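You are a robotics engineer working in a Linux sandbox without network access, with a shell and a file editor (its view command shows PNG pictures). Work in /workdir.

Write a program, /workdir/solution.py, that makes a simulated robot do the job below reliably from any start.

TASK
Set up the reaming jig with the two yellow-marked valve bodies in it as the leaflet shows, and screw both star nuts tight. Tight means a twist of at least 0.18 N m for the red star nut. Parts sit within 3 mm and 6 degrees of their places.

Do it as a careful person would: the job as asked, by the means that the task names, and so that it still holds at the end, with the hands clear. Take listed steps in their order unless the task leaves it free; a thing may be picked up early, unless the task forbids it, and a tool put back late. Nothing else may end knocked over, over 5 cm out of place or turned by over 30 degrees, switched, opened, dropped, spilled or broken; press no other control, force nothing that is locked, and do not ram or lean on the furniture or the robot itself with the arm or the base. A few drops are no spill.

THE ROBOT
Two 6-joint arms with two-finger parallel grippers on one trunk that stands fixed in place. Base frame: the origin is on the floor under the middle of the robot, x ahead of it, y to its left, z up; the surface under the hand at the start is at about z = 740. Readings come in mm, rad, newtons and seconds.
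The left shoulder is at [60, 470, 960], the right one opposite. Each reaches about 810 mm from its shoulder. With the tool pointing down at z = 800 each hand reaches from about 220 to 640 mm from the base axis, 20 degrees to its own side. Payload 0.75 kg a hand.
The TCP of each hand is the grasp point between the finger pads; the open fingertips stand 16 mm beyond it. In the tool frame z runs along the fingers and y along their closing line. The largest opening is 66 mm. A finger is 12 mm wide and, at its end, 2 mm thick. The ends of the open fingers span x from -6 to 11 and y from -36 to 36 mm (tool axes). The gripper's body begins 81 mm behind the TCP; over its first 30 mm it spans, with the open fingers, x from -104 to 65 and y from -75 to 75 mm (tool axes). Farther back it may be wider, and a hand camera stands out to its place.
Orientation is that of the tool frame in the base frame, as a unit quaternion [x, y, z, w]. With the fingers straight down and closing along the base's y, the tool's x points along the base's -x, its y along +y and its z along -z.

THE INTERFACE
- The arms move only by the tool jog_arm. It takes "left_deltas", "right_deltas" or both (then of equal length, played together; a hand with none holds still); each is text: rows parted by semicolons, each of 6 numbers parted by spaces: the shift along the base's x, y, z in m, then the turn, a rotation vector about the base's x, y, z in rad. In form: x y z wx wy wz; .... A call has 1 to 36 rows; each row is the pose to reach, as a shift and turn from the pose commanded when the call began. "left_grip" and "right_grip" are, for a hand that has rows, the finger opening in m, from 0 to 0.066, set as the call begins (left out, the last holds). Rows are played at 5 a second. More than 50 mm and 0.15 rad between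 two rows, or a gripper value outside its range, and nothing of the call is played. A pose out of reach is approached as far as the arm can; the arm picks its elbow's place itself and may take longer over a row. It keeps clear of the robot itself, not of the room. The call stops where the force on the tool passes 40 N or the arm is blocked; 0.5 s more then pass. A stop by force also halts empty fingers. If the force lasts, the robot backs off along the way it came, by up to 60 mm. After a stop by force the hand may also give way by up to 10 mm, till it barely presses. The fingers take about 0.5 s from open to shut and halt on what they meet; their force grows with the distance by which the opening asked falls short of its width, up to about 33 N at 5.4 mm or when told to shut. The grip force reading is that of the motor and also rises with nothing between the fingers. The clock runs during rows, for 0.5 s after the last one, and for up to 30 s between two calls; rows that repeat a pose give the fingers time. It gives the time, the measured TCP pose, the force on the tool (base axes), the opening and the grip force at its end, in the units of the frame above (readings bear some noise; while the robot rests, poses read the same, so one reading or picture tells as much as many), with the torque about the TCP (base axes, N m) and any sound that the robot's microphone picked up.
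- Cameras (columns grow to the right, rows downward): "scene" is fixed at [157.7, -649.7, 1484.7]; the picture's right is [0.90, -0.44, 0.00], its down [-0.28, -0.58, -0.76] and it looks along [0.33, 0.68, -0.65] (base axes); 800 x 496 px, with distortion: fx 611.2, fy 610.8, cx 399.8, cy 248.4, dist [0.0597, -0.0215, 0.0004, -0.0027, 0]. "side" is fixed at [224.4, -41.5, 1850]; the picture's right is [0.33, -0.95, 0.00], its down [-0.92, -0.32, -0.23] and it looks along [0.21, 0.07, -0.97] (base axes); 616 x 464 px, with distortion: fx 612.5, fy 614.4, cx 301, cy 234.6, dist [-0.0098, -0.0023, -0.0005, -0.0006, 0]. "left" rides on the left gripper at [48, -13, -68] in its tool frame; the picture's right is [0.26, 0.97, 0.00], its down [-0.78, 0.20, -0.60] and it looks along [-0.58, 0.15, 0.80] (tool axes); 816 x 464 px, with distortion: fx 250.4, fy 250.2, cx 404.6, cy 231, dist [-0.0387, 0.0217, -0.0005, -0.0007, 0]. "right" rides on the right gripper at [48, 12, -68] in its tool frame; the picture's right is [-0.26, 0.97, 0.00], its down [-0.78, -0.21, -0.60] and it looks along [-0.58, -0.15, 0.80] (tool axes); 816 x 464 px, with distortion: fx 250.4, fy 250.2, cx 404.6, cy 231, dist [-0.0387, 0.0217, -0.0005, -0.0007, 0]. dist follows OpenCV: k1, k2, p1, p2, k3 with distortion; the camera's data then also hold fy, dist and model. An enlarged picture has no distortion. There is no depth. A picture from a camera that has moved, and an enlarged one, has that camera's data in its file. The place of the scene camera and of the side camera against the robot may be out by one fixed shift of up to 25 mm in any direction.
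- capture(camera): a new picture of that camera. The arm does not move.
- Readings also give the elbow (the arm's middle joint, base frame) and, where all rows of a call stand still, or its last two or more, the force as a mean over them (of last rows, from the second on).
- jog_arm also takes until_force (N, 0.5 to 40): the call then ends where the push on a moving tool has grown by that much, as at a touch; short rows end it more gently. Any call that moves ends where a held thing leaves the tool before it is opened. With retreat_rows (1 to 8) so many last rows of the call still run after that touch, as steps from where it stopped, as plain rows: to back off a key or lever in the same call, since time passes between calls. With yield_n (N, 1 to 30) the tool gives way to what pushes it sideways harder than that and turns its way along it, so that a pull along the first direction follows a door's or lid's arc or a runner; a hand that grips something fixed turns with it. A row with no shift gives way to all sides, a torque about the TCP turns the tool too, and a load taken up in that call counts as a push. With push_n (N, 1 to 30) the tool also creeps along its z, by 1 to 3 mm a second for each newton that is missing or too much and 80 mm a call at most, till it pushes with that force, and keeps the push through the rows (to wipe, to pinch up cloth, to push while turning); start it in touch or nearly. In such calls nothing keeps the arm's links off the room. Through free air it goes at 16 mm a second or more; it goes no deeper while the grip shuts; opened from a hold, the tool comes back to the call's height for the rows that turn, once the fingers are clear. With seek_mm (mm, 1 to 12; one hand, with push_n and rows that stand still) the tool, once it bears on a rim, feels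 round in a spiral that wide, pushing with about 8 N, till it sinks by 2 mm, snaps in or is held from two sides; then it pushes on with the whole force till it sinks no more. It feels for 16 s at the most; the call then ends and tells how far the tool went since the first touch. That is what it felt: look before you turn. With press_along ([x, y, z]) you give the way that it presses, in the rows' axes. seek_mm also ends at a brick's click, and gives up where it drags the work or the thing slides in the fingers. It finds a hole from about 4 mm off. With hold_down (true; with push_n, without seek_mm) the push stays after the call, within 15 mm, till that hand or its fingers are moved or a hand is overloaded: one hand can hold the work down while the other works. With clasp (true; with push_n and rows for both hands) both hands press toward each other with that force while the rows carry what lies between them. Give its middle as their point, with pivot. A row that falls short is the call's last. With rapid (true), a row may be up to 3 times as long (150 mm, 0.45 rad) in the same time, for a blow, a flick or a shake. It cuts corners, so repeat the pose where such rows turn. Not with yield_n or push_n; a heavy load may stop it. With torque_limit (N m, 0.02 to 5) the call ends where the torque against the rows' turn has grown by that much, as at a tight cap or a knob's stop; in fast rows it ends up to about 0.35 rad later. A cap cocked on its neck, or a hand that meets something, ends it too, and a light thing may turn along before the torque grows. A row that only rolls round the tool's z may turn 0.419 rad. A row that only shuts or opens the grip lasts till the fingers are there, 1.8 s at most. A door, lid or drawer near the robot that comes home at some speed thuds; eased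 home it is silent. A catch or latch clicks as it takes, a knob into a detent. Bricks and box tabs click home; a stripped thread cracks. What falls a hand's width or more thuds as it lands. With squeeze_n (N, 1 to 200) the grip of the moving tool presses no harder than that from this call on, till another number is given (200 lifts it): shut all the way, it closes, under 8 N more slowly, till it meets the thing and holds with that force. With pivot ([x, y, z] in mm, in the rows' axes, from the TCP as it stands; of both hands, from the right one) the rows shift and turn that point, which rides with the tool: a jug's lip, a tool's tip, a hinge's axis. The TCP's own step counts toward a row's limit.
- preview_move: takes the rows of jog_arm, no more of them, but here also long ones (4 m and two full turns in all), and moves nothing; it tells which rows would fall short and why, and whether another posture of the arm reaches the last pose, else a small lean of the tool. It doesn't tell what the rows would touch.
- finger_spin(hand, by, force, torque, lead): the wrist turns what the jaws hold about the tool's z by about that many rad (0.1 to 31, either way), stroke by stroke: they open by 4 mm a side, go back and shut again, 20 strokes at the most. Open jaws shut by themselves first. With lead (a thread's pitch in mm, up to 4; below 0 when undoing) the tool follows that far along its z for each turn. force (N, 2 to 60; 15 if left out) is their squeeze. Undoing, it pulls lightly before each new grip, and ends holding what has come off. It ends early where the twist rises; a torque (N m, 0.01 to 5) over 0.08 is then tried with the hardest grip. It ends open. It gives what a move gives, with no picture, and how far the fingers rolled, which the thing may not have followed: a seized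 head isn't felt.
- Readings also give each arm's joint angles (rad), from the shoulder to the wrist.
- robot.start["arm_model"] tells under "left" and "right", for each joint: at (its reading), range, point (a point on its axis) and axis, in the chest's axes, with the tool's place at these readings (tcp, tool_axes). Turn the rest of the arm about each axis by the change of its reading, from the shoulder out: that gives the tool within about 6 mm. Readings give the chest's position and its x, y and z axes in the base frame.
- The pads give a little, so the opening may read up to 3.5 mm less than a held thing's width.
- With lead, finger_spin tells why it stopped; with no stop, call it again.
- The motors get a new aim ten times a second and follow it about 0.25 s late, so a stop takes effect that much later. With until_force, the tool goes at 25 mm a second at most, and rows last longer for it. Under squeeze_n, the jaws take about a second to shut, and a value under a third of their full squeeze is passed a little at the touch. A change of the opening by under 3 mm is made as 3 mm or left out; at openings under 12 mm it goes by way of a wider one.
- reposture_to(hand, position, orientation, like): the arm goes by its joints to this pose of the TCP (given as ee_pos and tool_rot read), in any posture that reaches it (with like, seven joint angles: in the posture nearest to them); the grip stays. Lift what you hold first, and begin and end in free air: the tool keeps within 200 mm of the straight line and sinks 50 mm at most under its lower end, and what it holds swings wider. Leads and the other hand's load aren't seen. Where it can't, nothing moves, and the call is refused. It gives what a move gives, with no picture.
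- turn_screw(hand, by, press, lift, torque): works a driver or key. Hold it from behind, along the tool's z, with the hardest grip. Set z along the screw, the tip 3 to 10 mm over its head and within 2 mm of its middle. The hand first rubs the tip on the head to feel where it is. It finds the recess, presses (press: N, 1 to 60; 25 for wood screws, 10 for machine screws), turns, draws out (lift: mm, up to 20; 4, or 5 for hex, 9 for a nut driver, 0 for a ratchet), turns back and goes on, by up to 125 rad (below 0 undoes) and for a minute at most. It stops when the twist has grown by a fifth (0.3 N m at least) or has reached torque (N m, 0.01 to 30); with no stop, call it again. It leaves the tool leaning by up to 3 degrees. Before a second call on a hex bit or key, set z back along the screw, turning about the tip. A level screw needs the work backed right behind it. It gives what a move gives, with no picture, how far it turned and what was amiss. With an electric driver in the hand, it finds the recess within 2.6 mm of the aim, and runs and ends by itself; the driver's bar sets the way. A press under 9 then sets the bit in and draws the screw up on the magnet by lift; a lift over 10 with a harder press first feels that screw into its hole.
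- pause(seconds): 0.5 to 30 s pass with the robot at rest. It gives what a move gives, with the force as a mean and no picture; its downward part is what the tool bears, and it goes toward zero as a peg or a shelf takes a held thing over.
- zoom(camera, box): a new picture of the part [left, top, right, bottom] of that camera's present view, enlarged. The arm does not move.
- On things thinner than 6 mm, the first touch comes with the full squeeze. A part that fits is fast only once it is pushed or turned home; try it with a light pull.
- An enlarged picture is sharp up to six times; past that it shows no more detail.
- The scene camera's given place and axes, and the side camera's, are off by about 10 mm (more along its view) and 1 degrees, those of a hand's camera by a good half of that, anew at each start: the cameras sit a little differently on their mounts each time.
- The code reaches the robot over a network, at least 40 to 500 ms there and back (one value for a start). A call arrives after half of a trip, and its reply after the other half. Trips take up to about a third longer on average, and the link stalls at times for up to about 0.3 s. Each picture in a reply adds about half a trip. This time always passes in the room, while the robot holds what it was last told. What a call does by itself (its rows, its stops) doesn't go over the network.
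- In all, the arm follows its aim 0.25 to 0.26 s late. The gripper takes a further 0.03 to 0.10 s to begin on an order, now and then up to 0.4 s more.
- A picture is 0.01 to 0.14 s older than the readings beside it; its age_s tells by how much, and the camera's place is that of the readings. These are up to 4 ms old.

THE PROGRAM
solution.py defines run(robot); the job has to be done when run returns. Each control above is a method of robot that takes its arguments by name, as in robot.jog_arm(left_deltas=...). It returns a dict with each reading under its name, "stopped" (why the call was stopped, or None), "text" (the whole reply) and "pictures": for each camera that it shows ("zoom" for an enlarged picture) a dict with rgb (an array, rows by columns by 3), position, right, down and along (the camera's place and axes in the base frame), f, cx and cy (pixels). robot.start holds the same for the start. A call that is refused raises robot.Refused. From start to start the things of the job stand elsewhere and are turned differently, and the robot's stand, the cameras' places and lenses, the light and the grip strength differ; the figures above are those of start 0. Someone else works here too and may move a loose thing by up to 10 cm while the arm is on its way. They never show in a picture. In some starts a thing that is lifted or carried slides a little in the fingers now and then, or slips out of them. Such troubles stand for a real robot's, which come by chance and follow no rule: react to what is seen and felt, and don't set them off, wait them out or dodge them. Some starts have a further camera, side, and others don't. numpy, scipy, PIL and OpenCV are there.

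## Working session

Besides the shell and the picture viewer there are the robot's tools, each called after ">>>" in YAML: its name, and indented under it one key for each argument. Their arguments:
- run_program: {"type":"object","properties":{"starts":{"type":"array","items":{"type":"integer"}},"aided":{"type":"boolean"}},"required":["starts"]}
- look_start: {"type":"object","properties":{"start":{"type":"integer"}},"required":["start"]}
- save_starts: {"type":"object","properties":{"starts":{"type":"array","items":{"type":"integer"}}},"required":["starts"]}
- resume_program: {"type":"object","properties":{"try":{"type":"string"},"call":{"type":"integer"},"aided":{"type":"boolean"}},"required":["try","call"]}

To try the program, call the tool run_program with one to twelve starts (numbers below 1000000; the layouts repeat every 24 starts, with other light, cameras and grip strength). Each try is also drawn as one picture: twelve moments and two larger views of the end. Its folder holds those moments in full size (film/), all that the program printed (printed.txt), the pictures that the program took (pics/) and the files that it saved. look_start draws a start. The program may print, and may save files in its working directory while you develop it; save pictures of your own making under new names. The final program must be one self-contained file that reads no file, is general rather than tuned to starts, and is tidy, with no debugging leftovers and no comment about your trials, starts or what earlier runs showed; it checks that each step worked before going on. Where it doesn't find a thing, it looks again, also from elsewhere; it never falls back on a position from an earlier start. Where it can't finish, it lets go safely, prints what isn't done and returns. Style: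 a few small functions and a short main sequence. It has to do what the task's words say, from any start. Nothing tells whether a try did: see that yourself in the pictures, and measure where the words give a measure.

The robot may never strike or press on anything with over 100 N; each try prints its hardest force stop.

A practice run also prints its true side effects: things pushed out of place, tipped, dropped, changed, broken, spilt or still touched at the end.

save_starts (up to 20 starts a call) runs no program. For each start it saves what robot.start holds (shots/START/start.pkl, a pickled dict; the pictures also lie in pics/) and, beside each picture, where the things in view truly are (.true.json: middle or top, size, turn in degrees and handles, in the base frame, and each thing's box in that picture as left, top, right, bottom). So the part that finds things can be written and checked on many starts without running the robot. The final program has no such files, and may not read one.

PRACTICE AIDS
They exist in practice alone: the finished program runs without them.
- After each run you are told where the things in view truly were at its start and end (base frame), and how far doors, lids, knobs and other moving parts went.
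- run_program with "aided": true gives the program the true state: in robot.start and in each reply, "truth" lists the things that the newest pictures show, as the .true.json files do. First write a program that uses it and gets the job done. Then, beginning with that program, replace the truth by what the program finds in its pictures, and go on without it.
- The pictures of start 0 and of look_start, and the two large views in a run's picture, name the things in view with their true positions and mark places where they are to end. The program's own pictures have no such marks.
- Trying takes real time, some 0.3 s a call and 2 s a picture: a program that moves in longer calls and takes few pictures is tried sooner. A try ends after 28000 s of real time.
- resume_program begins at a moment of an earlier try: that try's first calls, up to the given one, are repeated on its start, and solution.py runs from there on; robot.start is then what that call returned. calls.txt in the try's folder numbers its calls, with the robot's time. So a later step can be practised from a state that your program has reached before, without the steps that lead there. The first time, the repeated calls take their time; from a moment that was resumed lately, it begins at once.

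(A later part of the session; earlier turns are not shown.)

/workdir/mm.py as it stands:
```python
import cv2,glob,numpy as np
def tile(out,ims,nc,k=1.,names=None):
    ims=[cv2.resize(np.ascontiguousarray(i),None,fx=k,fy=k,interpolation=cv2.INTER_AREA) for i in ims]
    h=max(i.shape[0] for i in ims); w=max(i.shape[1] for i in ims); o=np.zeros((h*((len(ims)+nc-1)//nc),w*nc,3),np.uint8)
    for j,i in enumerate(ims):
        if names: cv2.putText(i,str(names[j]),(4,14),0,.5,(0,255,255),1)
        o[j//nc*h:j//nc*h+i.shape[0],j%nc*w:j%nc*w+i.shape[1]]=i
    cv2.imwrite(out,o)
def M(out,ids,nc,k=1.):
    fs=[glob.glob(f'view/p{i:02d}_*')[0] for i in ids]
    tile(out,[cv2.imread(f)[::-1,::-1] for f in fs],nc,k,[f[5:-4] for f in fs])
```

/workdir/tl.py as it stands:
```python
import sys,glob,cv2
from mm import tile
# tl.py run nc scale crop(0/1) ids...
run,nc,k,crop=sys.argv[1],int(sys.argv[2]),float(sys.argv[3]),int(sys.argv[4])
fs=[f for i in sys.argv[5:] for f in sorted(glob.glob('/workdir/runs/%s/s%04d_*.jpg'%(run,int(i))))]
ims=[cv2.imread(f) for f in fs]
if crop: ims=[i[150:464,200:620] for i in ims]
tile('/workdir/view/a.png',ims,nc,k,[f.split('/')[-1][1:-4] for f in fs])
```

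>>> run_program:
  starts: [120,121,123,124,125,128,129,130,131,136,137,139]

```text
start 120: the program ran to its end; ended at 1562 s after 809 calls; force stops 0; side effects: none; picture: runs/036_start120/film.png
truly, at the start (base frame, mm): black vee block middle [440.0, 266.0, 753.0], turned -36.0 degrees; black vee block middle [339.0, 455.0, 753.0], turned -50.0 degrees; black vee block middle [586.0, 361.0, 753.0], turned -173.0 degrees; black vee block middle [396.0, 320.0, 753.0], turned -159.0 degrees; black vee block middle [584.0, 189.0, 753.0], turned -132.0 degrees; black vee block middle [559.0, 239.0, 753.0], turned -32.0 degrees; blue bridge plate middle [321.0, 114.0, 746.0], turned 66.0 degrees; yellow-marked valve body middle [676.0, -318.0, 765.0], turned -8.0 degrees; guide pillar middle [510.0, 345.0, 789.0], turned -90.0 degrees; knurled guide bush middle [519.0, -195.0, 751.0], turned 137.0 degrees; thick brass washer middle [404.0, -147.0, 744.0], turned 130.0 degrees; yellow-marked valve body middle [589.0, -61.0, 765.0], turned -95.0 degrees; guide pillar middle [510.0, 295.0, 789.0], turned -90.0 degrees; knurled guide bush middle [349.0, -209.0, 751.0], turned 164.0 degrees; thick brass washer middle [326.0, -117.0, 744.0], turned 162.0 degrees; red star nut middle [409.0, -257.0, 750.0], turned 25.0 degrees
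truly, at the end (base frame, mm): black vee block middle [443.0, 100.0, 766.0], turned 90.0 degrees; black vee block middle [470.0, -27.0, 766.0], turned 1.0 degrees; black vee block middle [470.0, 27.0, 766.0], turned -179.0 degrees; black vee block middle [443.0, 0.0, 766.0], turned -89.0 degrees; black vee block middle [470.0, 127.0, 766.0], turned 0.0 degrees; black vee block middle [470.0, 73.0, 766.0], turned 180.0 degrees; blue bridge plate middle [470.0, 50.0, 830.0], turned 90.0 degrees; yellow-marked valve body middle [459.0, 100.0, 798.0], turned -90.0 degrees; guide pillar middle [470.0, -82.0, 791.0], turned -99.0 degrees; knurled guide bush middle [496.0, -59.0, 775.0], turned -94.0 degrees; thick brass washer middle [404.0, -147.0, 744.0], turned 130.0 degrees; yellow-marked valve body middle [458.0, 1.0, 798.0], turned -89.0 degrees; guide pillar middle [470.0, 182.0, 791.0], turned -156.0 degrees; knurled guide bush middle [471.0, 101.0, 836.0], turned 45.0 degrees; thick brass washer middle [326.0, -117.0, 744.0], turned 162.0 degrees; red star nut middle [409.0, -257.0, 750.0], turned 25.0 degrees

start 121: the program ran to its end; ended at 1590 s after 828 calls; force stops 0; side effects: none; picture: runs/036_start121/film.png
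truly, at the start (base frame, mm): black vee block middle [293.0, 398.0, 753.0], turned 46.0 degrees; black vee block middle [277.0, 334.0, 753.0], turned 38.0 degrees; black vee block middle [395.0, 322.0, 753.0], turned -154.0 degrees; black vee block middle [572.0, 189.0, 753.0], turned 48.0 degrees; black vee block middle [583.0, 247.0, 753.0], turned 165.0 degrees; black vee block middle [544.0, 300.0, 753.0], turned -92.0 degrees; blue bridge plate middle [307.0, 146.0, 746.0], turned 107.0 degrees; yellow-marked valve body middle [591.0, 118.0, 765.0], turned 158.0 degrees; guide pillar middle [486.0, 402.0, 789.0], turned -114.0 degrees; knurled guide bush middle [371.0, -340.0, 751.0], turned -121.0 degrees; thick brass washer middle [325.0, -41.0, 744.0], turned -75.0 degrees; yellow-marked valve body middle [495.0, -199.0, 765.0], turned -69.0 degrees; guide pillar middle [465.0, 356.0, 789.0], turned -114.0 degrees; knurled guide bush middle [573.0, -258.0, 751.0], turned 154.0 degrees; thick brass washer middle [268.0, -274.0, 744.0], turned -80.0 degrees; red star nut middle [399.0, -130.0, 750.0], turned 37.0 degrees
truly, at the end (base frame, mm): black vee block middle [443.0, 150.0, 766.0], turned -90.0 degrees; black vee block middle [470.0, 123.0, 766.0], turned -180.0 degrees; black vee block middle [470.0, 78.0, 766.0], turned -180.0 degrees; black vee block middle [470.0, 177.0, 766.0], turned -180.0 degrees; black vee block middle [443.0, 51.0, 766.0], turned 90.0 degrees; black vee block middle [470.0, 23.0, 766.0], turned -180.0 degrees; blue bridge plate middle [471.0, 101.0, 829.0], turned 90.0 degrees; yellow-marked valve body middle [458.0, 150.0, 798.0], turned -90.0 degrees; guide pillar middle [470.0, 233.0, 792.0], turned 166.0 degrees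; knurled guide bush middle [471.0, 150.0, 836.0], turned 176.0 degrees; thick brass washer middle [471.0, -2.0, 839.0], turned -123.0 degrees; yellow-marked valve body middle [458.0, 51.0, 798.0], turned -90.0 degrees; guide pillar middle [470.0, -32.0, 792.0], turned -21.0 degrees; knurled guide bush middle [471.0, 51.0, 835.0], turned -93.0 degrees; thick brass washer middle [470.0, 202.0, 839.0], turned -127.0 degrees; red star nut middle [470.0, 202.0, 853.0], turned 78.0 degrees

start 123: the program ran to its end; ended at 1209 s after 574 calls; force stops 0; side effects: none; picture: runs/036_start123/film.png
truly, at the start (base frame, mm): black vee block middle [558.0, 127.0, 753.0], turned 141.0 degrees; black vee block middle [480.0, 413.0, 753.0], turned -133.0 degrees; black vee block middle [393.0, 347.0, 753.0], turned 140.0 degrees; black vee block middle [299.0, 192.0, 753.0], turned 51.0 degrees; black vee block middle [320.0, 438.0, 753.0], turned 49.0 degrees; black vee block middle [419.0, 228.0, 753.0], turned 152.0 degrees; blue bridge plate middle [314.0, 11.0, 746.0], turned 113.0 degrees; yellow-marked valve body middle [462.0, -202.0, 765.0], turned 91.0 degrees; guide pillar middle [570.0, 312.0, 789.0], turned -100.0 degrees; knurled guide bush middle [460.0, -331.0, 751.0], turned -101.0 degrees; thick brass washer middle [567.0, 13.0, 744.0], turned -174.0 degrees; yellow-marked valve body middle [697.0, -163.0, 765.0], turned 118.0 degrees; guide pillar middle [561.0, 263.0, 789.0], turned -100.0 degrees; knurled guide bush middle [542.0, -231.0, 751.0], turned -71.0 degrees; thick brass washer middle [342.0, -342.0, 744.0], turned 8.0 degrees; red star nut middle [389.0, -356.0, 750.0], turned 84.0 degrees
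truly, at the end (base frame, mm): black vee block middle [443.0, 45.0, 770.0], turned -90.0 degrees; black vee block middle [443.0, -50.0, 766.0], turned 90.0 degrees; black vee block middle [470.0, -22.0, 766.0], turned 0.0 degrees; black vee block middle [470.0, 23.0, 766.0], turned -180.0 degrees; black vee block middle [470.0, 77.0, 766.0], turned -180.0 degrees; black vee block middle [470.0, -76.0, 766.0], turned 180.0 degrees; blue bridge plate middle [314.0, 11.0, 746.0], turned 113.0 degrees; yellow-marked valve body middle [458.0, -51.0, 798.0], turned -91.0 degrees; guide pillar middle [470.0, -132.0, 791.0], turned -120.0 degrees; knurled guide bush middle [460.0, -331.0, 751.0], turned -101.0 degrees; thick brass washer middle [350.0, 142.0, 744.0], turned 148.0 degrees; yellow-marked valve body middle [461.0, 51.0, 801.0], turned -90.0 degrees; guide pillar middle [470.0, 132.0, 791.0], turned -163.0 degrees; knurled guide bush middle [542.0, -231.0, 751.0], turned -71.0 degrees; thick brass washer middle [342.0, -342.0, 744.0], turned 8.0 degrees; red star nut middle [389.0, -356.0, 750.0], turned 84.0 degrees

start 124: the program ran to its end; ended at 1672 s after 840 calls; force stops 0; side effects: none; picture: runs/036_start124/film.png
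truly, at the start (base frame, mm): black vee block middle [369.0, 46.0, 753.0], turned -142.0 degrees; black vee block middle [392.0, 232.0, 753.0], turned 11.0 degrees; black vee block middle [395.0, 142.0, 753.0], turned 124.0 degrees; black vee block middle [616.0, -79.0, 753.0], turned 112.0 degrees; black vee block middle [442.0, 281.0, 753.0], turned 0.0 degrees; black vee block middle [353.0, 141.0, 753.0], turned 70.0 degrees; blue bridge plate middle [380.0, -154.0, 746.0], turned -86.0 degrees; yellow-marked valve body middle [593.0, -169.0, 765.0], turned -151.0 degrees; guide pillar middle [624.0, 258.0, 789.0], turned -77.0 degrees; knurled guide bush middle [444.0, -124.0, 751.0], turned 137.0 degrees; thick brass washer middle [485.0, -300.0, 744.0], turned 146.0 degrees; yellow-marked valve body middle [723.0, -403.0, 765.0], turned -28.0 degrees; guide pillar middle [635.0, 210.0, 789.0], turned -77.0 degrees; knurled guide bush middle [464.0, -354.0, 751.0], turned 125.0 degrees; thick brass washer middle [460.0, -451.0, 744.0], turned 79.0 degrees; red star nut middle [309.0, -144.0, 750.0], turned 19.0 degrees
truly, at the end (base frame, mm): black vee block middle [520.0, -127.0, 766.0], turned 180.0 degrees; black vee block middle [521.0, -73.0, 766.0], turned 180.0 degrees; black vee block middle [520.0, -27.0, 766.0], turned 0.0 degrees; black vee block middle [493.0, 0.0, 766.0], turned 90.0 degrees; black vee block middle [520.0, 27.0, 766.0], turned 0.0 degrees; black vee block middle [493.0, -99.0, 766.0], turned 90.0 degrees; blue bridge plate middle [520.0, -50.0, 829.0], turned 90.0 degrees; yellow-marked valve body middle [508.0, 0.0, 798.0], turned -90.0 degrees; guide pillar middle [520.0, -182.0, 792.0], turned -97.0 degrees; knurled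 guide bush middle [520.0, -100.0, 835.0], turned 173.0 degrees; thick brass washer middle [520.0, -152.0, 839.0], turned 175.0 degrees; yellow-marked valve body middle [509.0, -100.0, 798.0], turned -90.0 degrees; guide pillar middle [520.0, 82.0, 792.0], turned -113.0 degrees; knurled guide bush middle [521.0, 0.0, 836.0], turned 4.0 degrees; thick brass washer middle [520.0, 52.0, 839.0], turned -95.0 degrees; red star nut middle [520.0, -152.0, 853.0], turned 151.0 degrees

start 125: the program ran to its end; ended at 1782 s after 869 calls; force stops 0; side effects: none; picture: runs/036_start125/film.png
truly, at the start (base frame, mm): black vee block middle [475.0, 329.0, 753.0], turned 99.0 degrees; black vee block middle [606.0, 92.0, 753.0], turned 79.0 degrees; black vee block middle [390.0, 161.0, 753.0], turned -93.0 degrees; black vee block middle [607.0, -75.0, 753.0], turned 131.0 degrees; black vee block middle [328.0, 117.0, 753.0], turned -65.0 degrees; black vee block middle [443.0, 66.0, 753.0], turned -122.0 degrees; blue bridge plate middle [396.0, -127.0, 746.0], turned 91.0 degrees; yellow-marked valve body middle [557.0, -307.0, 765.0], turned 158.0 degrees; guide pillar middle [542.0, 244.0, 789.0], turned -99.0 degrees; knurled guide bush middle [614.0, -135.0, 751.0], turned 60.0 degrees; thick brass washer middle [623.0, -207.0, 744.0], turned 150.0 degrees; yellow-marked valve body middle [503.0, -422.0, 765.0], turned -148.0 degrees; guide pillar middle [535.0, 195.0, 789.0], turned -99.0 degrees; knurled guide bush middle [327.0, -218.0, 751.0], turned -88.0 degrees; thick brass washer middle [312.0, -316.0, 744.0], turned 5.0 degrees; red star nut middle [397.0, -492.0, 750.0], turned -59.0 degrees
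truly, at the end (base frame, mm): black vee block middle [520.0, 27.0, 766.0], turned -180.0 degrees; black vee block middle [493.0, -100.0, 766.0], turned 90.0 degrees; black vee block middle [520.0, -27.0, 766.0], turned -180.0 degrees; black vee block middle [493.0, 0.0, 766.0], turned 90.0 degrees; black vee block middle [520.0, -127.0, 766.0], turned -180.0 degrees; black vee block middle [520.0, -73.0, 766.0], turned 0.0 degrees; blue bridge plate middle [520.0, -50.0, 829.0], turned 90.0 degrees; yellow-marked valve body middle [508.0, 0.0, 798.0], turned -90.0 degrees; guide pillar middle [520.0, -182.0, 791.0], turned -138.0 degrees; knurled guide bush middle [520.0, -100.0, 835.0], turned 122.0 degrees; thick brass washer middle [521.0, -152.0, 839.0], turned 171.0 degrees; yellow-marked valve body middle [508.0, -100.0, 798.0], turned -90.0 degrees; guide pillar middle [520.0, 82.0, 791.0], turned -126.0 degrees; knurled guide bush middle [519.0, 0.0, 836.0], turned 120.0 degrees; thick brass washer middle [520.0, 53.0, 839.0], turned -139.0 degrees; red star nut middle [520.0, 52.0, 853.0], turned -173.0 degrees

start 128: the program ran to its end; ended at 1965 s after 929 calls; force stops 1, the hardest at 40 N; side effects: none; picture: runs/036_start128/film.png
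truly, at the start (base frame, mm): black vee block middle [459.0, 187.0, 753.0], turned -26.0 degrees; black vee block middle [624.0, 406.0, 753.0], turned -20.0 degrees; black vee block middle [461.0, 111.0, 753.0], turned 148.0 degrees; black vee block middle [491.0, 496.0, 753.0], turned -75.0 degrees; black vee block middle [651.0, 100.0, 753.0], turned -54.0 degrees; black vee block middle [673.0, 339.0, 753.0], turned 38.0 degrees; blue bridge plate middle [385.0, 36.0, 746.0], turned -93.0 degrees; yellow-marked valve body middle [657.0, 39.0, 765.0], turned 4.0 degrees; guide pillar middle [517.0, 354.0, 789.0], turned -120.0 degrees; knurled guide bush middle [612.0, -267.0, 751.0], turned 105.0 degrees; thick brass washer middle [597.0, -177.0, 744.0], turned -129.0 degrees; yellow-marked valve body middle [755.0, -189.0, 765.0], turned 95.0 degrees; guide pillar middle [491.0, 310.0, 789.0], turned -120.0 degrees; knurled guide bush middle [467.0, -264.0, 751.0], turned 31.0 degrees; thick brass washer middle [493.0, -186.0, 744.0], turned 51.0 degrees; red star nut middle [388.0, -263.0, 750.0], turned -106.0 degrees
truly, at the end (base frame, mm): black vee block middle [570.0, 177.0, 766.0], turned -180.0 degrees; black vee block middle [570.0, 123.0, 766.0], turned 0.0 degrees; black vee block middle [543.0, 50.0, 766.0], turned -90.0 degrees; black vee block middle [570.0, 23.0, 766.0], turned 0.0 degrees; black vee block middle [543.0, 150.0, 766.0], turned -90.0 degrees; black vee block middle [570.0, 77.0, 766.0], turned 0.0 degrees; blue bridge plate middle [571.0, 100.0, 829.0], turned -90.0 degrees; yellow-marked valve body middle [559.0, 50.0, 798.0], turned -90.0 degrees; guide pillar middle [570.0, -32.0, 792.0], turned -30.0 degrees; knurled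 guide bush middle [571.0, 150.0, 836.0], turned 171.0 degrees; thick brass washer middle [570.0, -2.0, 839.0], turned -135.0 degrees; yellow-marked valve body middle [558.0, 150.0, 798.0], turned -90.0 degrees; guide pillar middle [570.0, 232.0, 792.0], turned 165.0 degrees; knurled guide bush middle [571.0, 51.0, 835.0], turned 80.0 degrees; thick brass washer middle [571.0, 202.0, 839.0], turned 59.0 degrees; red star nut middle [570.0, -2.0, 853.0], turned 148.0 degrees

start 129: the program ran to its end; ended at 1559 s after 722 calls; force stops 0; side effects: none; picture: runs/036_start129/film.png
truly, at the start (base frame, mm): black vee block middle [586.0, 166.0, 753.0], turned -105.0 degrees; black vee block middle [370.0, -12.0, 753.0], turned 21.0 degrees; black vee block middle [425.0, 228.0, 753.0], turned 63.0 degrees; black vee block middle [490.0, 215.0, 753.0], turned 96.0 degrees; black vee block middle [278.0, 166.0, 753.0], turned -156.0 degrees; black vee block middle [427.0, 183.0, 753.0], turned -24.0 degrees; blue bridge plate middle [295.0, -26.0, 746.0], turned 86.0 degrees; yellow-marked valve body middle [604.0, -74.0, 765.0], turned -71.0 degrees; guide pillar middle [523.0, 336.0, 789.0], turned -116.0 degrees; knurled guide bush middle [562.0, -228.0, 751.0], turned 54.0 degrees; thick brass washer middle [455.0, -351.0, 744.0], turned -87.0 degrees; yellow-marked valve body middle [572.0, -364.0, 765.0], turned -43.0 degrees; guide pillar middle [501.0, 291.0, 789.0], turned -116.0 degrees; knurled guide bush middle [280.0, -347.0, 751.0], turned 168.0 degrees; thick brass washer middle [318.0, -227.0, 744.0], turned -24.0 degrees; red star nut middle [421.0, -279.0, 750.0], turned 60.0 degrees
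truly, at the end (base frame, mm): black vee block middle [443.0, 50.0, 766.0], turned -90.0 degrees; black vee block middle [470.0, -23.0, 766.0], turned 0.0 degrees; black vee block middle [470.0, 77.0, 766.0], turned -180.0 degrees; black vee block middle [470.0, 23.0, 766.0], turned 0.0 degrees; black vee block middle [443.0, -50.0, 766.0], turned -90.0 degrees; black vee block middle [470.0, -77.0, 766.0], turned 0.0 degrees; blue bridge plate middle [471.0, 0.0, 829.0], turned 90.0 degrees; yellow-marked valve body middle [458.0, -50.0, 798.0], turned -90.0 degrees; guide pillar middle [470.0, -132.0, 791.0], turned -46.0 degrees; knurled guide bush middle [471.0, -50.0, 835.0], turned 70.0 degrees; thick brass washer middle [470.0, 103.0, 839.0], turned -48.0 degrees; yellow-marked valve body middle [458.0, 50.0, 798.0], turned -90.0 degrees; guide pillar middle [470.0, 132.0, 792.0], turned 173.0 degrees; knurled guide bush middle [471.0, 50.0, 836.0], turned -18.0 degrees; thick brass washer middle [471.0, -102.0, 839.0], turned -24.0 degrees; red star nut middle [470.0, 102.0, 853.0], turned -37.0 degrees

start 130: the program ran to its end; ended at 1450 s after 712 calls; force stops 0; side effects: none; picture: runs/036_start130/film.png
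truly, at the start (base frame, mm): black vee block middle [356.0, 300.0, 753.0], turned 176.0 degrees; black vee block middle [311.0, 258.0, 753.0], turned -7.0 degrees; black vee block middle [442.0, 179.0, 753.0], turned 172.0 degrees; black vee block middle [550.0, -55.0, 753.0], turned -173.0 degrees; black vee block middle [565.0, 107.0, 753.0], turned -98.0 degrees; black vee block middle [375.0, 101.0, 753.0], turned -93.0 degrees; blue bridge plate middle [285.0, -77.0, 746.0], turned 83.0 degrees; yellow-marked valve body middle [470.0, -216.0, 765.0], turned 110.0 degrees; guide pillar middle [532.0, 299.0, 789.0], turned -66.0 degrees; knurled guide bush middle [538.0, -448.0, 751.0], turned 145.0 degrees; thick brass washer middle [285.0, -305.0, 744.0], turned 152.0 degrees; yellow-marked valve body middle [470.0, -348.0, 765.0], turned 54.0 degrees; guide pillar middle [553.0, 254.0, 789.0], turned -66.0 degrees; knurled guide bush middle [579.0, -104.0, 751.0], turned 164.0 degrees; thick brass washer middle [359.0, -83.0, 744.0], turned 47.0 degrees; red star nut middle [269.0, -362.0, 750.0], turned -104.0 degrees
truly, at the end (base frame, mm): black vee block middle [470.0, -23.0, 766.0], turned -180.0 degrees; black vee block middle [470.0, 77.0, 766.0], turned -180.0 degrees; black vee block middle [471.0, -77.0, 766.0], turned -180.0 degrees; black vee block middle [470.0, 23.0, 766.0], turned 0.0 degrees; black vee block middle [443.0, 50.0, 766.0], turned -90.0 degrees; black vee block middle [443.0, -49.0, 766.0], turned -90.0 degrees; blue bridge plate middle [471.0, 0.0, 829.0], turned -90.0 degrees; yellow-marked valve body middle [459.0, -49.0, 798.0], turned -90.0 degrees; guide pillar middle [470.0, -132.0, 792.0], turned -21.0 degrees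; knurled guide bush middle [471.0, 50.0, 836.0], turned -55.0 degrees; thick brass washer middle [470.0, -102.0, 839.0], turned -130.0 degrees; yellow-marked valve body middle [458.0, 51.0, 798.0], turned -90.0 degrees; guide pillar middle [470.0, 132.0, 792.0], turned -125.0 degrees; knurled guide bush middle [471.0, -50.0, 835.0], turned 122.0 degrees; thick brass washer middle [471.0, 102.0, 839.0], turned 65.0 degrees; red star nut middle [470.0, 102.0, 853.0], turned 56.0 degrees

start 131: the program ran to its end; ended at 1364 s after 657 calls; force stops 0; side effects: none; picture: runs/036_start131/film.png
truly, at the start (base frame, mm): black vee block middle [509.0, 203.0, 753.0], turned -91.0 degrees; black vee block middle [360.0, 160.0, 753.0], turned 76.0 degrees; black vee block middle [560.0, 310.0, 753.0], turned -139.0 degrees; black vee block middle [278.0, 110.0, 753.0], turned 152.0 degrees; black vee block middle [541.0, 93.0, 753.0], turned -46.0 degrees; black vee block middle [277.0, 161.0, 753.0], turned -49.0 degrees; blue bridge plate middle [289.0, -153.0, 746.0], turned 77.0 degrees; yellow-marked valve body middle [564.0, -303.0, 765.0], turned -180.0 degrees; guide pillar middle [413.0, 327.0, 789.0], turned -109.0 degrees; knurled guide bush middle [429.0, -382.0, 751.0], turned -37.0 degrees; thick brass washer middle [515.0, -456.0, 744.0], turned 157.0 degrees; yellow-marked valve body middle [402.0, -289.0, 765.0], turned -24.0 degrees; guide pillar middle [396.0, 279.0, 789.0], turned -109.0 degrees; knurled guide bush middle [372.0, -379.0, 751.0], turned 105.0 degrees; thick brass washer middle [381.0, 37.0, 744.0], turned -129.0 degrees; red star nut middle [293.0, -385.0, 750.0], turned 13.0 degrees
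truly, at the end (base frame, mm): black vee block middle [470.0, 77.0, 766.0], turned 0.0 degrees; black vee block middle [470.0, 23.0, 766.0], turned 0.0 degrees; black vee block middle [443.0, -49.0, 766.0], turned 90.0 degrees; black vee block middle [470.0, -77.0, 766.0], turned -180.0 degrees; black vee block middle [443.0, 50.0, 766.0], turned 90.0 degrees; black vee block middle [470.0, -23.0, 766.0], turned 0.0 degrees; blue bridge plate middle [471.0, 0.0, 829.0], turned -90.0 degrees; yellow-marked valve body middle [459.0, -49.0, 798.0], turned -90.0 degrees; guide pillar middle [470.0, 132.0, 792.0], turned 178.0 degrees; knurled guide bush middle [471.0, 50.0, 836.0], turned 170.0 degrees; thick brass washer middle [471.0, -102.0, 839.0], turned -160.0 degrees; yellow-marked valve body middle [458.0, 50.0, 798.0], turned -90.0 degrees; guide pillar middle [470.0, -132.0, 791.0], turned -111.0 degrees; knurled guide bush middle [471.0, -50.0, 835.0], turned -137.0 degrees; thick brass washer middle [471.0, 102.0, 839.0], turned -171.0 degrees; red star nut middle [470.0, 102.0, 853.0], turned -139.0 degrees

start 136: the program ran to its end; ended at 1795 s after 912 calls; force stops 0; side effects: none; picture: runs/036_start136/film.png
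truly, at the start (base frame, mm): black vee block middle [376.0, 182.0, 753.0], turned -159.0 degrees; black vee block middle [487.0, 440.0, 753.0], turned -180.0 degrees; black vee block middle [334.0, 341.0, 753.0], turned -54.0 degrees; black vee block middle [583.0, 58.0, 753.0], turned 37.0 degrees; black vee block middle [379.0, 103.0, 753.0], turned -96.0 degrees; black vee block middle [445.0, 305.0, 753.0], turned 128.0 degrees; blue bridge plate middle [315.0, 127.0, 746.0], turned -93.0 degrees; yellow-marked valve body middle [561.0, -41.0, 765.0], turned -54.0 degrees; guide pillar middle [583.0, 363.0, 789.0], turned -79.0 degrees; knurled guide bush middle [464.0, -119.0, 751.0], turned -67.0 degrees; thick brass washer middle [505.0, -166.0, 744.0], turned -87.0 degrees; yellow-marked valve body middle [432.0, -219.0, 765.0], turned 88.0 degrees; guide pillar middle [592.0, 314.0, 789.0], turned -79.0 degrees; knurled guide bush middle [646.0, -189.0, 751.0], turned -20.0 degrees; thick brass washer middle [374.0, -292.0, 744.0], turned 179.0 degrees; red star nut middle [462.0, -292.0, 750.0], turned 100.0 degrees
truly, at the end (base frame, mm): black vee block middle [443.0, 50.0, 766.0], turned 89.0 degrees; black vee block middle [470.0, 77.0, 766.0], turned 179.0 degrees; black vee block middle [470.0, 123.0, 766.0], turned 0.0 degrees; black vee block middle [443.0, 150.0, 766.0], turned 90.0 degrees; black vee block middle [470.0, 177.0, 766.0], turned 0.0 degrees; black vee block middle [470.0, 23.0, 766.0], turned -1.0 degrees; blue bridge plate middle [470.0, 101.0, 829.0], turned -90.0 degrees; yellow-marked valve body middle [458.0, 50.0, 798.0], turned -91.0 degrees; guide pillar middle [470.0, 232.0, 791.0], turned -159.0 degrees; knurled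 guide bush middle [471.0, 151.0, 835.0], turned -111.0 degrees; thick brass washer middle [470.0, -1.0, 839.0], turned -62.0 degrees; yellow-marked valve body middle [458.0, 150.0, 798.0], turned -90.0 degrees; guide pillar middle [470.0, -32.0, 791.0], turned 127.0 degrees; knurled guide bush middle [470.0, 51.0, 836.0], turned 50.0 degrees; thick brass washer middle [470.0, 202.0, 839.0], turned -150.0 degrees; red star nut middle [470.0, 202.0, 853.0], turned -113.0 degrees

start 137: the program ran to its end; ended at 1736 s after 856 calls; force stops 0; side effects: none; picture: runs/036_start137/film.png
truly, at the start (base frame, mm): black vee block middle [387.0, 438.0, 753.0], turned -6.0 degrees; black vee block middle [352.0, 322.0, 753.0], turned 145.0 degrees; black vee block middle [360.0, 369.0, 753.0], turned -153.0 degrees; black vee block middle [289.0, 274.0, 753.0], turned -177.0 degrees; black vee block middle [619.0, 444.0, 753.0], turned 162.0 degrees; black vee block middle [285.0, 509.0, 753.0], turned 46.0 degrees; blue bridge plate middle [578.0, 113.0, 746.0], turned -87.0 degrees; yellow-marked valve body middle [414.0, -193.0, 765.0], turned 131.0 degrees; guide pillar middle [474.0, 361.0, 789.0], turned -70.0 degrees; knurled guide bush middle [272.0, -86.0, 751.0], turned 141.0 degrees; thick brass washer middle [329.0, -105.0, 744.0], turned -78.0 degrees; yellow-marked valve body middle [605.0, -258.0, 765.0], turned -9.0 degrees; guide pillar middle [491.0, 314.0, 789.0], turned -70.0 degrees; knurled guide bush middle [314.0, -361.0, 751.0], turned -148.0 degrees; thick brass washer middle [316.0, -209.0, 744.0], turned -126.0 degrees; red star nut middle [334.0, -272.0, 750.0], turned -104.0 degrees
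truly, at the end (base frame, mm): black vee block middle [470.0, 23.0, 766.0], turned 0.0 degrees; black vee block middle [470.0, 177.0, 766.0], turned 180.0 degrees; black vee block middle [470.0, 123.0, 766.0], turned 0.0 degrees; black vee block middle [470.0, 77.0, 766.0], turned 0.0 degrees; black vee block middle [443.0, 50.0, 766.0], turned 90.0 degrees; black vee block middle [443.0, 150.0, 766.0], turned -90.0 degrees; blue bridge plate middle [471.0, 100.0, 829.0], turned -90.0 degrees; yellow-marked valve body middle [458.0, 150.0, 798.0], turned -90.0 degrees; guide pillar middle [470.0, -32.0, 791.0], turned 93.0 degrees; knurled guide bush middle [471.0, 150.0, 836.0], turned 170.0 degrees; thick brass washer middle [470.0, 202.0, 839.0], turned 55.0 degrees; yellow-marked valve body middle [458.0, 50.0, 798.0], turned -90.0 degrees; guide pillar middle [470.0, 232.0, 792.0], turned -133.0 degrees; knurled guide bush middle [470.0, 51.0, 835.0], turned 75.0 degrees; thick brass washer middle [470.0, -1.0, 839.0], turned 149.0 degrees; red star nut middle [470.0, -2.0, 853.0], turned -80.0 degrees

start 139: the program ran to its end; ended at 1592 s after 710 calls; force stops 0; side effects: none; picture: runs/036_start139/film.png
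truly, at the start (base frame, mm): black vee block middle [287.0, 254.0, 753.0], turned 8.0 degrees; black vee block middle [499.0, 195.0, 753.0], turned -138.0 degrees; black vee block middle [374.0, 355.0, 753.0], turned -12.0 degrees; black vee block middle [596.0, 204.0, 753.0], turned -119.0 degrees; black vee block middle [424.0, 432.0, 753.0], turned -70.0 degrees; black vee block middle [405.0, 266.0, 753.0], turned -171.0 degrees; blue bridge plate middle [345.0, 18.0, 746.0], turned 89.0 degrees; yellow-marked valve body middle [563.0, 83.0, 765.0], turned -66.0 degrees; guide pillar middle [504.0, 310.0, 789.0], turned -62.0 degrees; knurled guide bush middle [372.0, -184.0, 751.0], turned -46.0 degrees; thick brass washer middle [365.0, -349.0, 744.0], turned 5.0 degrees; yellow-marked valve body middle [496.0, -296.0, 765.0], turned -56.0 degrees; guide pillar middle [528.0, 266.0, 789.0], turned -62.0 degrees; knurled guide bush middle [559.0, -109.0, 751.0], turned -78.0 degrees; thick brass washer middle [297.0, -373.0, 744.0], turned 49.0 degrees; red star nut middle [275.0, -36.0, 750.0], turned 36.0 degrees
truly, at the end (base frame, mm): black vee block middle [470.0, 78.0, 766.0], turned -180.0 degrees; black vee block middle [470.0, 23.0, 766.0], turned 0.0 degrees; black vee block middle [470.0, -76.0, 766.0], turned 180.0 degrees; black vee block middle [443.0, 51.0, 766.0], turned -90.0 degrees; black vee block middle [443.0, -49.0, 766.0], turned -90.0 degrees; black vee block middle [470.0, -22.0, 766.0], turned 180.0 degrees; blue bridge plate middle [471.0, 0.0, 829.0], turned 90.0 degrees; yellow-marked valve body middle [458.0, -49.0, 798.0], turned -90.0 degrees; guide pillar middle [470.0, -132.0, 791.0], turned -59.0 degrees; knurled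 guide bush middle [471.0, 50.0, 836.0], turned 92.0 degrees; thick brass washer middle [471.0, 102.0, 839.0], turned -127.0 degrees; yellow-marked valve body middle [458.0, 51.0, 798.0], turned -90.0 degrees; guide pillar middle [470.0, 132.0, 792.0], turned -125.0 degrees; knurled guide bush middle [470.0, -50.0, 835.0], turned -79.0 degrees; thick brass washer middle [470.0, -101.0, 839.0], turned -15.0 degrees; red star nut middle [470.0, 102.0, 853.0], turned 62.0 degrees
```

```bash
cd /workdir; grep Mem mem.txt | awk '{print $3}' | sort -n | tail -1; grep -v Mem mem.txt | awk '{print $1}' | sort -n | tail -1; python lg.py 036 | grep -v "screw . t.* sunk 6.70" | cut -c1-360
```

```text
1905
16.29
== 036_start120 19 moves
32 vee [77 10] l30 c2.4 t23: H.98(-0.6,0.1,p-0.9) L6[-1.4 1.2 -4.8] H.97(0.2,-0.1,p0.3) L9[-0.1 0.3 1.1] S.95 [-0.0 0.1 -0.3] 1.80
81 vee [50 -17] l14 c0.9 t16: !85 gone vee block !85 vee block has gone
189 pill relay l12 c2.7 t8: !193 gone vee block H.74(0.6,-2.5,p-0.5) L5[0.6 0.7 0.1]
315 body [50 10] r27 c4.6 t30: !321 valve body lies otherwise
399 bush [50 10] r30 c0.6 t16: !408 stopped in row 8 (right hand): held thing left tool; command !408 lost <525.8 -91.8 858.4 y10.0 t0.2> !522 no guide bush was found !575 no guide bush was found
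603 bush [50 10] r30 c3.7 t37: !606 guide bush does not show !705 no guide bush was found !752 no guide bush was found !805 no guide bush was found !805 FAILED no guide bush was found end 1562s
== 036_start121 24 moves
118 vee [-50 -17] l14 c0.3 t8: !122 gone vee block !122 vee block has gone
356 bush [50 10] r30 c1.5 t30: H.98(0.5,-0.6,p-1.1) L8[-2.0 -1.2 -8.8] H.99(0.0,-0.1,p-0.9) L9[-1.4 -0.9 -9.2] H.99(0.0,-0.3,p-0.5) L7[-1.1 -1.2 -9.0] H.99(-0.0,0.0,p-0.2) L14[-1.7 -0.1 0.1] S.99 [0.3 -0.5 1.0] 0.85
611 screw l t30 r120 sunk 8.39 0.18 0.36 0.46 S.91 [0.5 -0.9 -1.7] 1.30
785 screw l t0 r220 sunk 7.62 0.26 0.42 0.35 S.88 [-0.2 0.7 -1.1] 0.92 DONE end 1590s
== 036_start123 21 moves
121 vee [-23 10] l14 c1.3 t30: !133 gone guide bus H.91(-0.6,0.3,p-0.0) L8[-0.7 0.9 1.7] S.94 [-0.0 0.1 -0.3] 1.77
143 vee [-50 -17] l30 c3.3 t8: H.56(-0.4,3.3,p0.3) L11[-0.6 3.5 -2.3] S.81 [1.7 -0.3 0.4] 7.09 S.72 [0.9 -0.6 0.2] 3.21
256 body relay r27 c3.4 t0: !261 gone valve bod !261 valve body has gone
261 body [-50 10] r27 c2.1 t30: H.95(-0.2,-0.8,p0.3) L15[-3.1 -3.3 -3.7] S.70 [-3.1 4.2 1.1] 4.01 S.73 [-3.4 3.6 1.0] 5.87 !291 valve body is not in its seat S.68 [-2.9 1.9 2.0] 8.49 S.71 [-3.0 2.0 1.7] 8.38
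318 body relay r27 c6.2 t41: !329 ease H.79(-1.7,0.2,p-0.7) L5[0.3 -0.4 -1.4]
341 body [-50 10] l27 c0.7 t16: H.75(-0.0,-0.1,p-0.3) L13[-3.9 1.3 -4.4] S.66 [-1.9 2.8 2.4] 9.00 S.71 [-1.8 2.7 2.4] 8.73 !373 valve body is not in its seat S.67 [-1.7 2.1 2.1] 9.22 S.72 [-1.8 2.0 2.2] 8.77
379 body [-50 10] l27 c0.5 t16: H.77(0.3,0.2,p0.0) L12[-4.5 -0.1 -3.6] S.63 [-1.6 2.8 2.3] 8.22 S.68 [-1.5 2.8 1.9] 8.42 !406 valve body is not in its seat S.67 [-1.5 2.1 2.3] 8.89 S.70 [-1.7 1.8 2.6] 8.82
412 body [-50 10] l27 c0.5 t16: H.75(0.4,0.1,p0.1) L11[-4.7 0.1 -3.1] S.63 [-1.4 2.7 2.5] 8.65 S.65 [-1.3 2.7 2.3] 8.17 !439 valve body is not in its seat S.68 [-1.1 2.2 1.9] 9.32 S.70 [-1.3 2.1 2.1] 8.90
445 body [-50 10] l27 c0.5 t16: H.77(0.2,-0.0,p0.2) L9[-3.7 0.9 -3.2] S.65 [-1.3 2.8 2.4] 8.55 S.65 [-1.3 2.7 2.5] 8.68 !469 valve body is not in its seat S.68 [-1.1 2.1 2.3] 8.97 S.68 [-1.3 2.1 2.1] 9.20
475 body [-50 10] l27 c0.5 t16: H.76(0.1,0.2,p0.1) L11[-4.9 0.9 -2.9] S.63 [-1.4 2.8 1.9] 7.88 S.66 [-1.3 2.7 2.2] 8.76 !502 valve body is not in its seat S.66 [-1.3 2.1 2.0] 9.44 S.69 [-1.4 2.0 2.1] 9.17
508 body [-50 10] l27 c0.5 t16: H.80(0.0,-0.4,p0.3) L13[-4.7 0.4 -3.0] S.62 [-1.3 2.8 2.5] 8.34 S.68 [-1.4 2.6 2.3] 8.11 !537 valve body is not in its seat S.69 [-1.3 1.9 2.5] 9.10 S.67 [-1.4 2.0 2.1] 8.97
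543 body [-50 10] l27 c0.5 t16: H.76(-0.2,0.4,p0.2) L12[-4.5 0.6 -3.2] S.64 [-1.3 3.1 2.6] 8.79 S.65 [-1.3 2.8 2.5] 7.38 !570 valve body is not in its seat !570 FAILED valve body is not in its seat end 1209s
== 036_start124 25 moves
78 vee [-23 10] r14 c3.7 t30: !86 gone vee block !86 vee block has gone
450 wash [-102 10] r24 c2.4 t37: !458 ease H.97(-1.3,1.6,p3.2) L8[0.9 0.0 1.9] S.99 [0.9 0.3 -1.9] 1.98
662 screw r t0 r220 sunk 8.26 0.07 0.47 0.47 S.80 [-0.5 0.7 -2.3] 1.27
782 screw l t23 r110 sunk 7.67 0.24 0.34 0.33 S.89 [0.2 0.1 -0.0] 0.38 DONE end 1672s
== 036_start125 28 moves
137 vee relay l30 c5.7 t16: !143 vee block lies otherwise
163 vee [23 10] r14 c1.4 t30: H.92(-0.4,0.6,p2.3) L12[-2.1 -1.3 -4.5] H.85(-0.0,-0.2,p0.4) L7[-0.8 0.5 0.2] S.81 [0.3 -0.4 -1.7] 3.80
479 wash [-102 10] r24 c3.1 t37: !487 ease H.99(-0.5,0.8,p-0.3) L12[-1.4 -0.4 0.9] S.99 [-1.3 -0.2 -1.6] 1.66
688 screw r t0 r220 !800 arm fell short
800 screw r t0 r220 sunk 8.42 0.00 0.41 0.36 S.83 [0.7 0.4 -2.7] 0.83
819 screw l t30 r120 sunk 7.69 0.30 0.35 0.40 S.76 [-0.9 1.2 0.1] 0.53 DONE end 1782s
== 036_start128 26 moves
32 vee [77 10] l14 c6.0 t45: !44 gone guide bus H.89(-0.3,-0.1,p-1.0) L9[-0.8 0.9 0.2] S.90 [-0.7 0.7 -1.7] 1.50
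240 body relay l27 c9.1 t41: !251 stopped in row 7 (left hand): force on tool passed its limit H.64(-1.0,1.6,p0.7) L6[-2.2 0.9 -1.0]
626 screw l t41 r70 sunk 8.28 0.21 0.36 0.61 S.83 [-0.3 -0.0 0.5] 1.00
882 screw l t0 r220 sunk 7.57 0.30 0.47 0.53 S.80 [0.0 0.8 -1.7] 1.14 DONE end 1964s
== 036_start129 22 moves
104 vee [50 -17] l14 c3.1 t23: H.93(-0.6,0.3,p0.1) L10[-0.5 2.2 1.6] S.87 [2.9 0.3 2.2] 3.58 S.95 [0.9 -0.2 0.7] 2.44
547 screw r t0 r220 sunk 8.66 0.32 0.34 0.48 S.96 [-1.1 1.1 -2.6] 0.28
681 screw l t0 r220 sunk 7.57 0.31 0.42 0.41 S.87 [-0.3 -1.0 -0.7] 0.42 DONE end 1559s
== 036_start130 24 moves
73 vee [23 10] l14 c2.2 t30: !77 vee block lies otherwise
343 bush [-50 10] r30 c1.3 t30: !347 gone guide bus !347 guide bush has gone
550 screw r t0 r220 sunk 8.26 0.08 0.33 0.53 S.89 [-1.1 0.7 -2.5] 0.14
668 screw l t0 r220 sunk 7.57 0.24 0.59 0.60 S.89 [1.0 -0.2 -0.5] 0.73 DONE end 1450s
== 036_start131 21 moves
502 screw r t0 r220 sunk 8.32 0.08 0.37 0.44 S.89 [0.3 1.0 -1.8] 0.61
609 screw l t0 r220 sunk 7.67 0.29 0.54 0.61 S.90 [0.4 -0.8 -0.7] 0.30 DONE end 1364s
== 036_start136 27 moves
32 vee [-77 10] l30 c0.9 t16: !41 stopped in row 4 (left hand): held thing left tool; commande !41 lost <365.9 79.2 761.5 y85.7 t0.4> !52 examined 2 0.86 <365.8 78.5 738.1 y85.9 t0.3> [-0.0 -0.0 1.0
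139 vee [-50 -17] l14 c0.4 t0: !148 stopped in row 4 (left hand): held thing left tool; commande !148 lost <359.0 157.0 760.2 y22.5 t0.1> !162 examined 3 0.93 <358.7 152.8 737.4 y11.4 t0.3> [-0.0 -0.0 1.
162 vee [-50 -17] l14 c0.5 t0: !165 gone vee block !165 vee block has gone !175 examined 2 0.95 <348.2 85.6 738.1 y13.7 t0.3> [-0.0 -0.0 1.0
269 body relay r27 c4.2 t0: H.56(-1.2,-2.6,p2.2) L7[-0.3 -1.6 -3.2] H.67(0.8,-2.5,p0.9) L4[-1.5 -0.1 -5.1] H.72(0.0,-0.1,p0.6) L20[-1.0 -2.4 -0.5]
516 wash [102 10] r24 c0.7 t16: H.77(-2.2,0.4,p-0.9) L6[-1.4 -0.9 -24.1] H.80(-0.0,0.0,p-0.4) L13[-0.1 -1.3 1.5] S.86 [-1.1 0.4 0.6] 3.53
744 screw l t0 r220 sunk 8.21 0.11 0.33 0.36 S.82 [0.4 0.8 -1.7] 0.51
860 screw l t23 r110 sunk 7.62 0.27 0.37 0.64 S.87 [0.5 -0.1 -0.2] 0.17 DONE end 1795s
== 036_start137 23 moves
162 pill [132 10] l12 c1.8 t30: H.89(-0.0,-0.2,p-0.4) L8[-2.2 1.2 -13.9] H.91(0.1,-0.2,p-0.8) L11[-0.5 0.4 -14.4] H.94(0.0,-0.0,p0.1) L17[1.2 5.0 -0.9] S.95 [-0.2 -0.4 -0.3] 0.52
240 body relay r27 c2.5 t8: !245 valve body lies otherwise
323 plat [0 10] l40 c2.3 t30: H.90(1.1,-1.2,p0.9) L12[-1.1 1.0 -31.6] H.93(-0.0,-0.1,p-0.1) L17[-1.2 0.5 -0.2] S.98 [-0.0 0.1 -0.4] 0.39
618 screw r t23 r110 sunk 8.44 0.20 0.43 0.38 S.91 [-2.2 0.9 -2.8] 1.38
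808 screw l t0 r220 sunk 7.57 0.30 0.63 0.70 S.85 [0.3 1.0 -0.9] 0.35 DONE end 1736s
== 036_start139 23 moves
32 vee [77 10] l30 c8.0 t45: !35 gone vee block !35 vee block has gone
184 pill relay l12 c5.0 t0: !192 ease H.83(-0.3,0.5,p-0.8) L5[-1.6 1.1 0.3]
386 wash [-102 10] r24 c2.8 t37: !394 ease H.97(-1.4,1.4,p2.6) L7[-0.2 -0.8 2.4] S.99 [0.2 -0.7 -1.7] 0.68
409 wash [102 10] r24 c0.2 t8: H.84(-0.5,0.4,p2.8) L10[-0.5 0.6 0.3] S.85 [-0.5 0.0 0.6] 5.73 S.92 [-0.7 0.1 0.1] 2.43
542 screw r t0 r220 sunk 8.21 0.10 0.47 0.45 S.81 [-0.1 1.3 -2.3] 1.26
664 screw l t0 r220 sunk 7.57 0.21 0.49 0.62 S.85 [-0.6 0.7 -0.6] 0.59 DONE end 1592s
```

```bash
cd /workdir; awk '$1>=143 && $1<=172' runs/036_start123/log.txt | grep -v -E "settle" | cut -c1-330; ls runs/036_start123/s01[4-7]*.jpg | sed 's/.*\///' | tr '\n' ' '; python tl.py 036_start123 4 .9 1 $(ls runs/036_start123/s01[4-7]*.jpg runs/036_start123/s02[78]*.jpg| sed 's/.*\/s//; s/_.*//' | head -8)
```

```text
 143   320    cal 0.86 [-0.1 -0.2 -0.3] [0.1 0.2 0.0] 1.81
 143   320   seat 0.94 [-0.0 0.1 -0.3] 1.77
 143   320 MOVE vee block <560.7 138.4 739.1 y141.8 t0.1> [-50.0 -17.0] <445.8 60.8 753.0 y-89.1 t0.0> left 30 3.39 <561.7 144.5 771.9 y-128.2 t15.2> <440.6 60.8 784.1 y0.9 t8.0>
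 147   333    cal 0.73 [0.5 0.0 -0.6] [0.1 0.0 0.1] 1.74
 147   333   fits 0.96 0.96
 147   333   locate <560.7 138.4 739.1 y141.8 t0.1> <560.1 139.5 738.8 y141.6 t0.1> 0.96
 151   341   gripped 31.00 30 [0.5 0.0 -0.4]
 155   354    cal 0.88 [-0.5 -0.0 -0.6] [0.1 0.2 0.1] 2.21
 155   354   in hand 0.56 [-0.4 0.1 3.3] [-2.2 0.3 3.0] 30.70
 165   369   lower [-0.3 0.6 -17.8] [1.3 -0.8 -10.4] [1.2 -0.6 -9.9] [0.0 0.7 -9.2] [-0.4 1.3 -5.3] [0.3 0.6 -1.8] [-0.2 1.3 -2.0] [-0.3 2.6 -2.0] [-0.2 2.8 -2.1] [-0.6 3.1 -2.4] [-0.6 3.5 -2.3]
 168   373    cal 0.88 [0.1 -0.1 -0.1] [0.2 0.1 0.0] 1.18
 168   373   seat 0.81 [1.7 -0.3 0.4] 7.09
 170   376    cal 0.86 [-0.2 0.1 -0.3] [0.1 0.1 0.0] 0.72
 170   376   seat 0.72 [0.9 -0.6 0.2] 3.21
 170   376 MOVE guide pillar <568.8 324.8 758.2 y81.1 t0.5> relay <280.0 -100.0 754.0 y0.0 t0.0> left 12 3.05 <569.2 324.7 829.9 y163.6 t15.5> <279.9 -99.7 825.7 y112.5 t16.0>
s0143_seat.jpg s0147_locate.jpg s0155_above.jpg s0168_seat.jpg s0170_seat.jpg s0174_locate.jpg 
```

```bash
cd /workdir; cat crop.py; python - <<'E'
import cv2,numpy as np
from mm import tile
ims=[];N=[]
for f in 's0155_above s0168_seat s0170_seat'.split()+[x.split('/')[-1][:-4] for x in sorted(__import__('glob').glob('runs/036_start123/s02[3-9]*.jpg'))[-5:]]:
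    im=cv2.imread('runs/036_start123/%s.jpg'%f); ims.append(cv2.resize(im[170:370,290:520],None,fx=1.7,fy=1.7,interpolation=cv2.INTER_CUBIC)); N.append(f)
tile('view/a.png',ims,4,1.,N)
E
```

```text
# crop.py run id:x,y ... raw crops (picture rotated as in snaps) beside the snap
import sys,glob,cv2,numpy as np
from rec import load,unpack
from mm import tile
ims=[];names=[];cache={}
for a in sys.argv[3:]:
    run,n,*xy=a.split(':'); n=int(n)
    if run not in cache: cache[run]=load(run)
    raw=list(unpack(cache[run][n][2])['pictures'].values())[0]['rgb'][::-1,::-1,::-1]
    snap=cv2.imread(sorted(glob.glob('runs/%s/s%04d_*'%(run,n)))[-1])
    h=int(sys.argv[1]); x,y=map(int,xy[0].split(',')) if xy else (410,290)
    x,y=min(max(x,h),816-h),min(max(y,h),464-h)
    for im in (raw,snap): ims.append(cv2.resize(np.ascontiguousarray(im[y-h:y+h,x-h:x+h]),(320,320),interpolation=cv2.INTER_CUBIC)); names.append(str(n))
tile('/workdir/view/a.png',ims,int(sys.argv[2]),1.,names)
```

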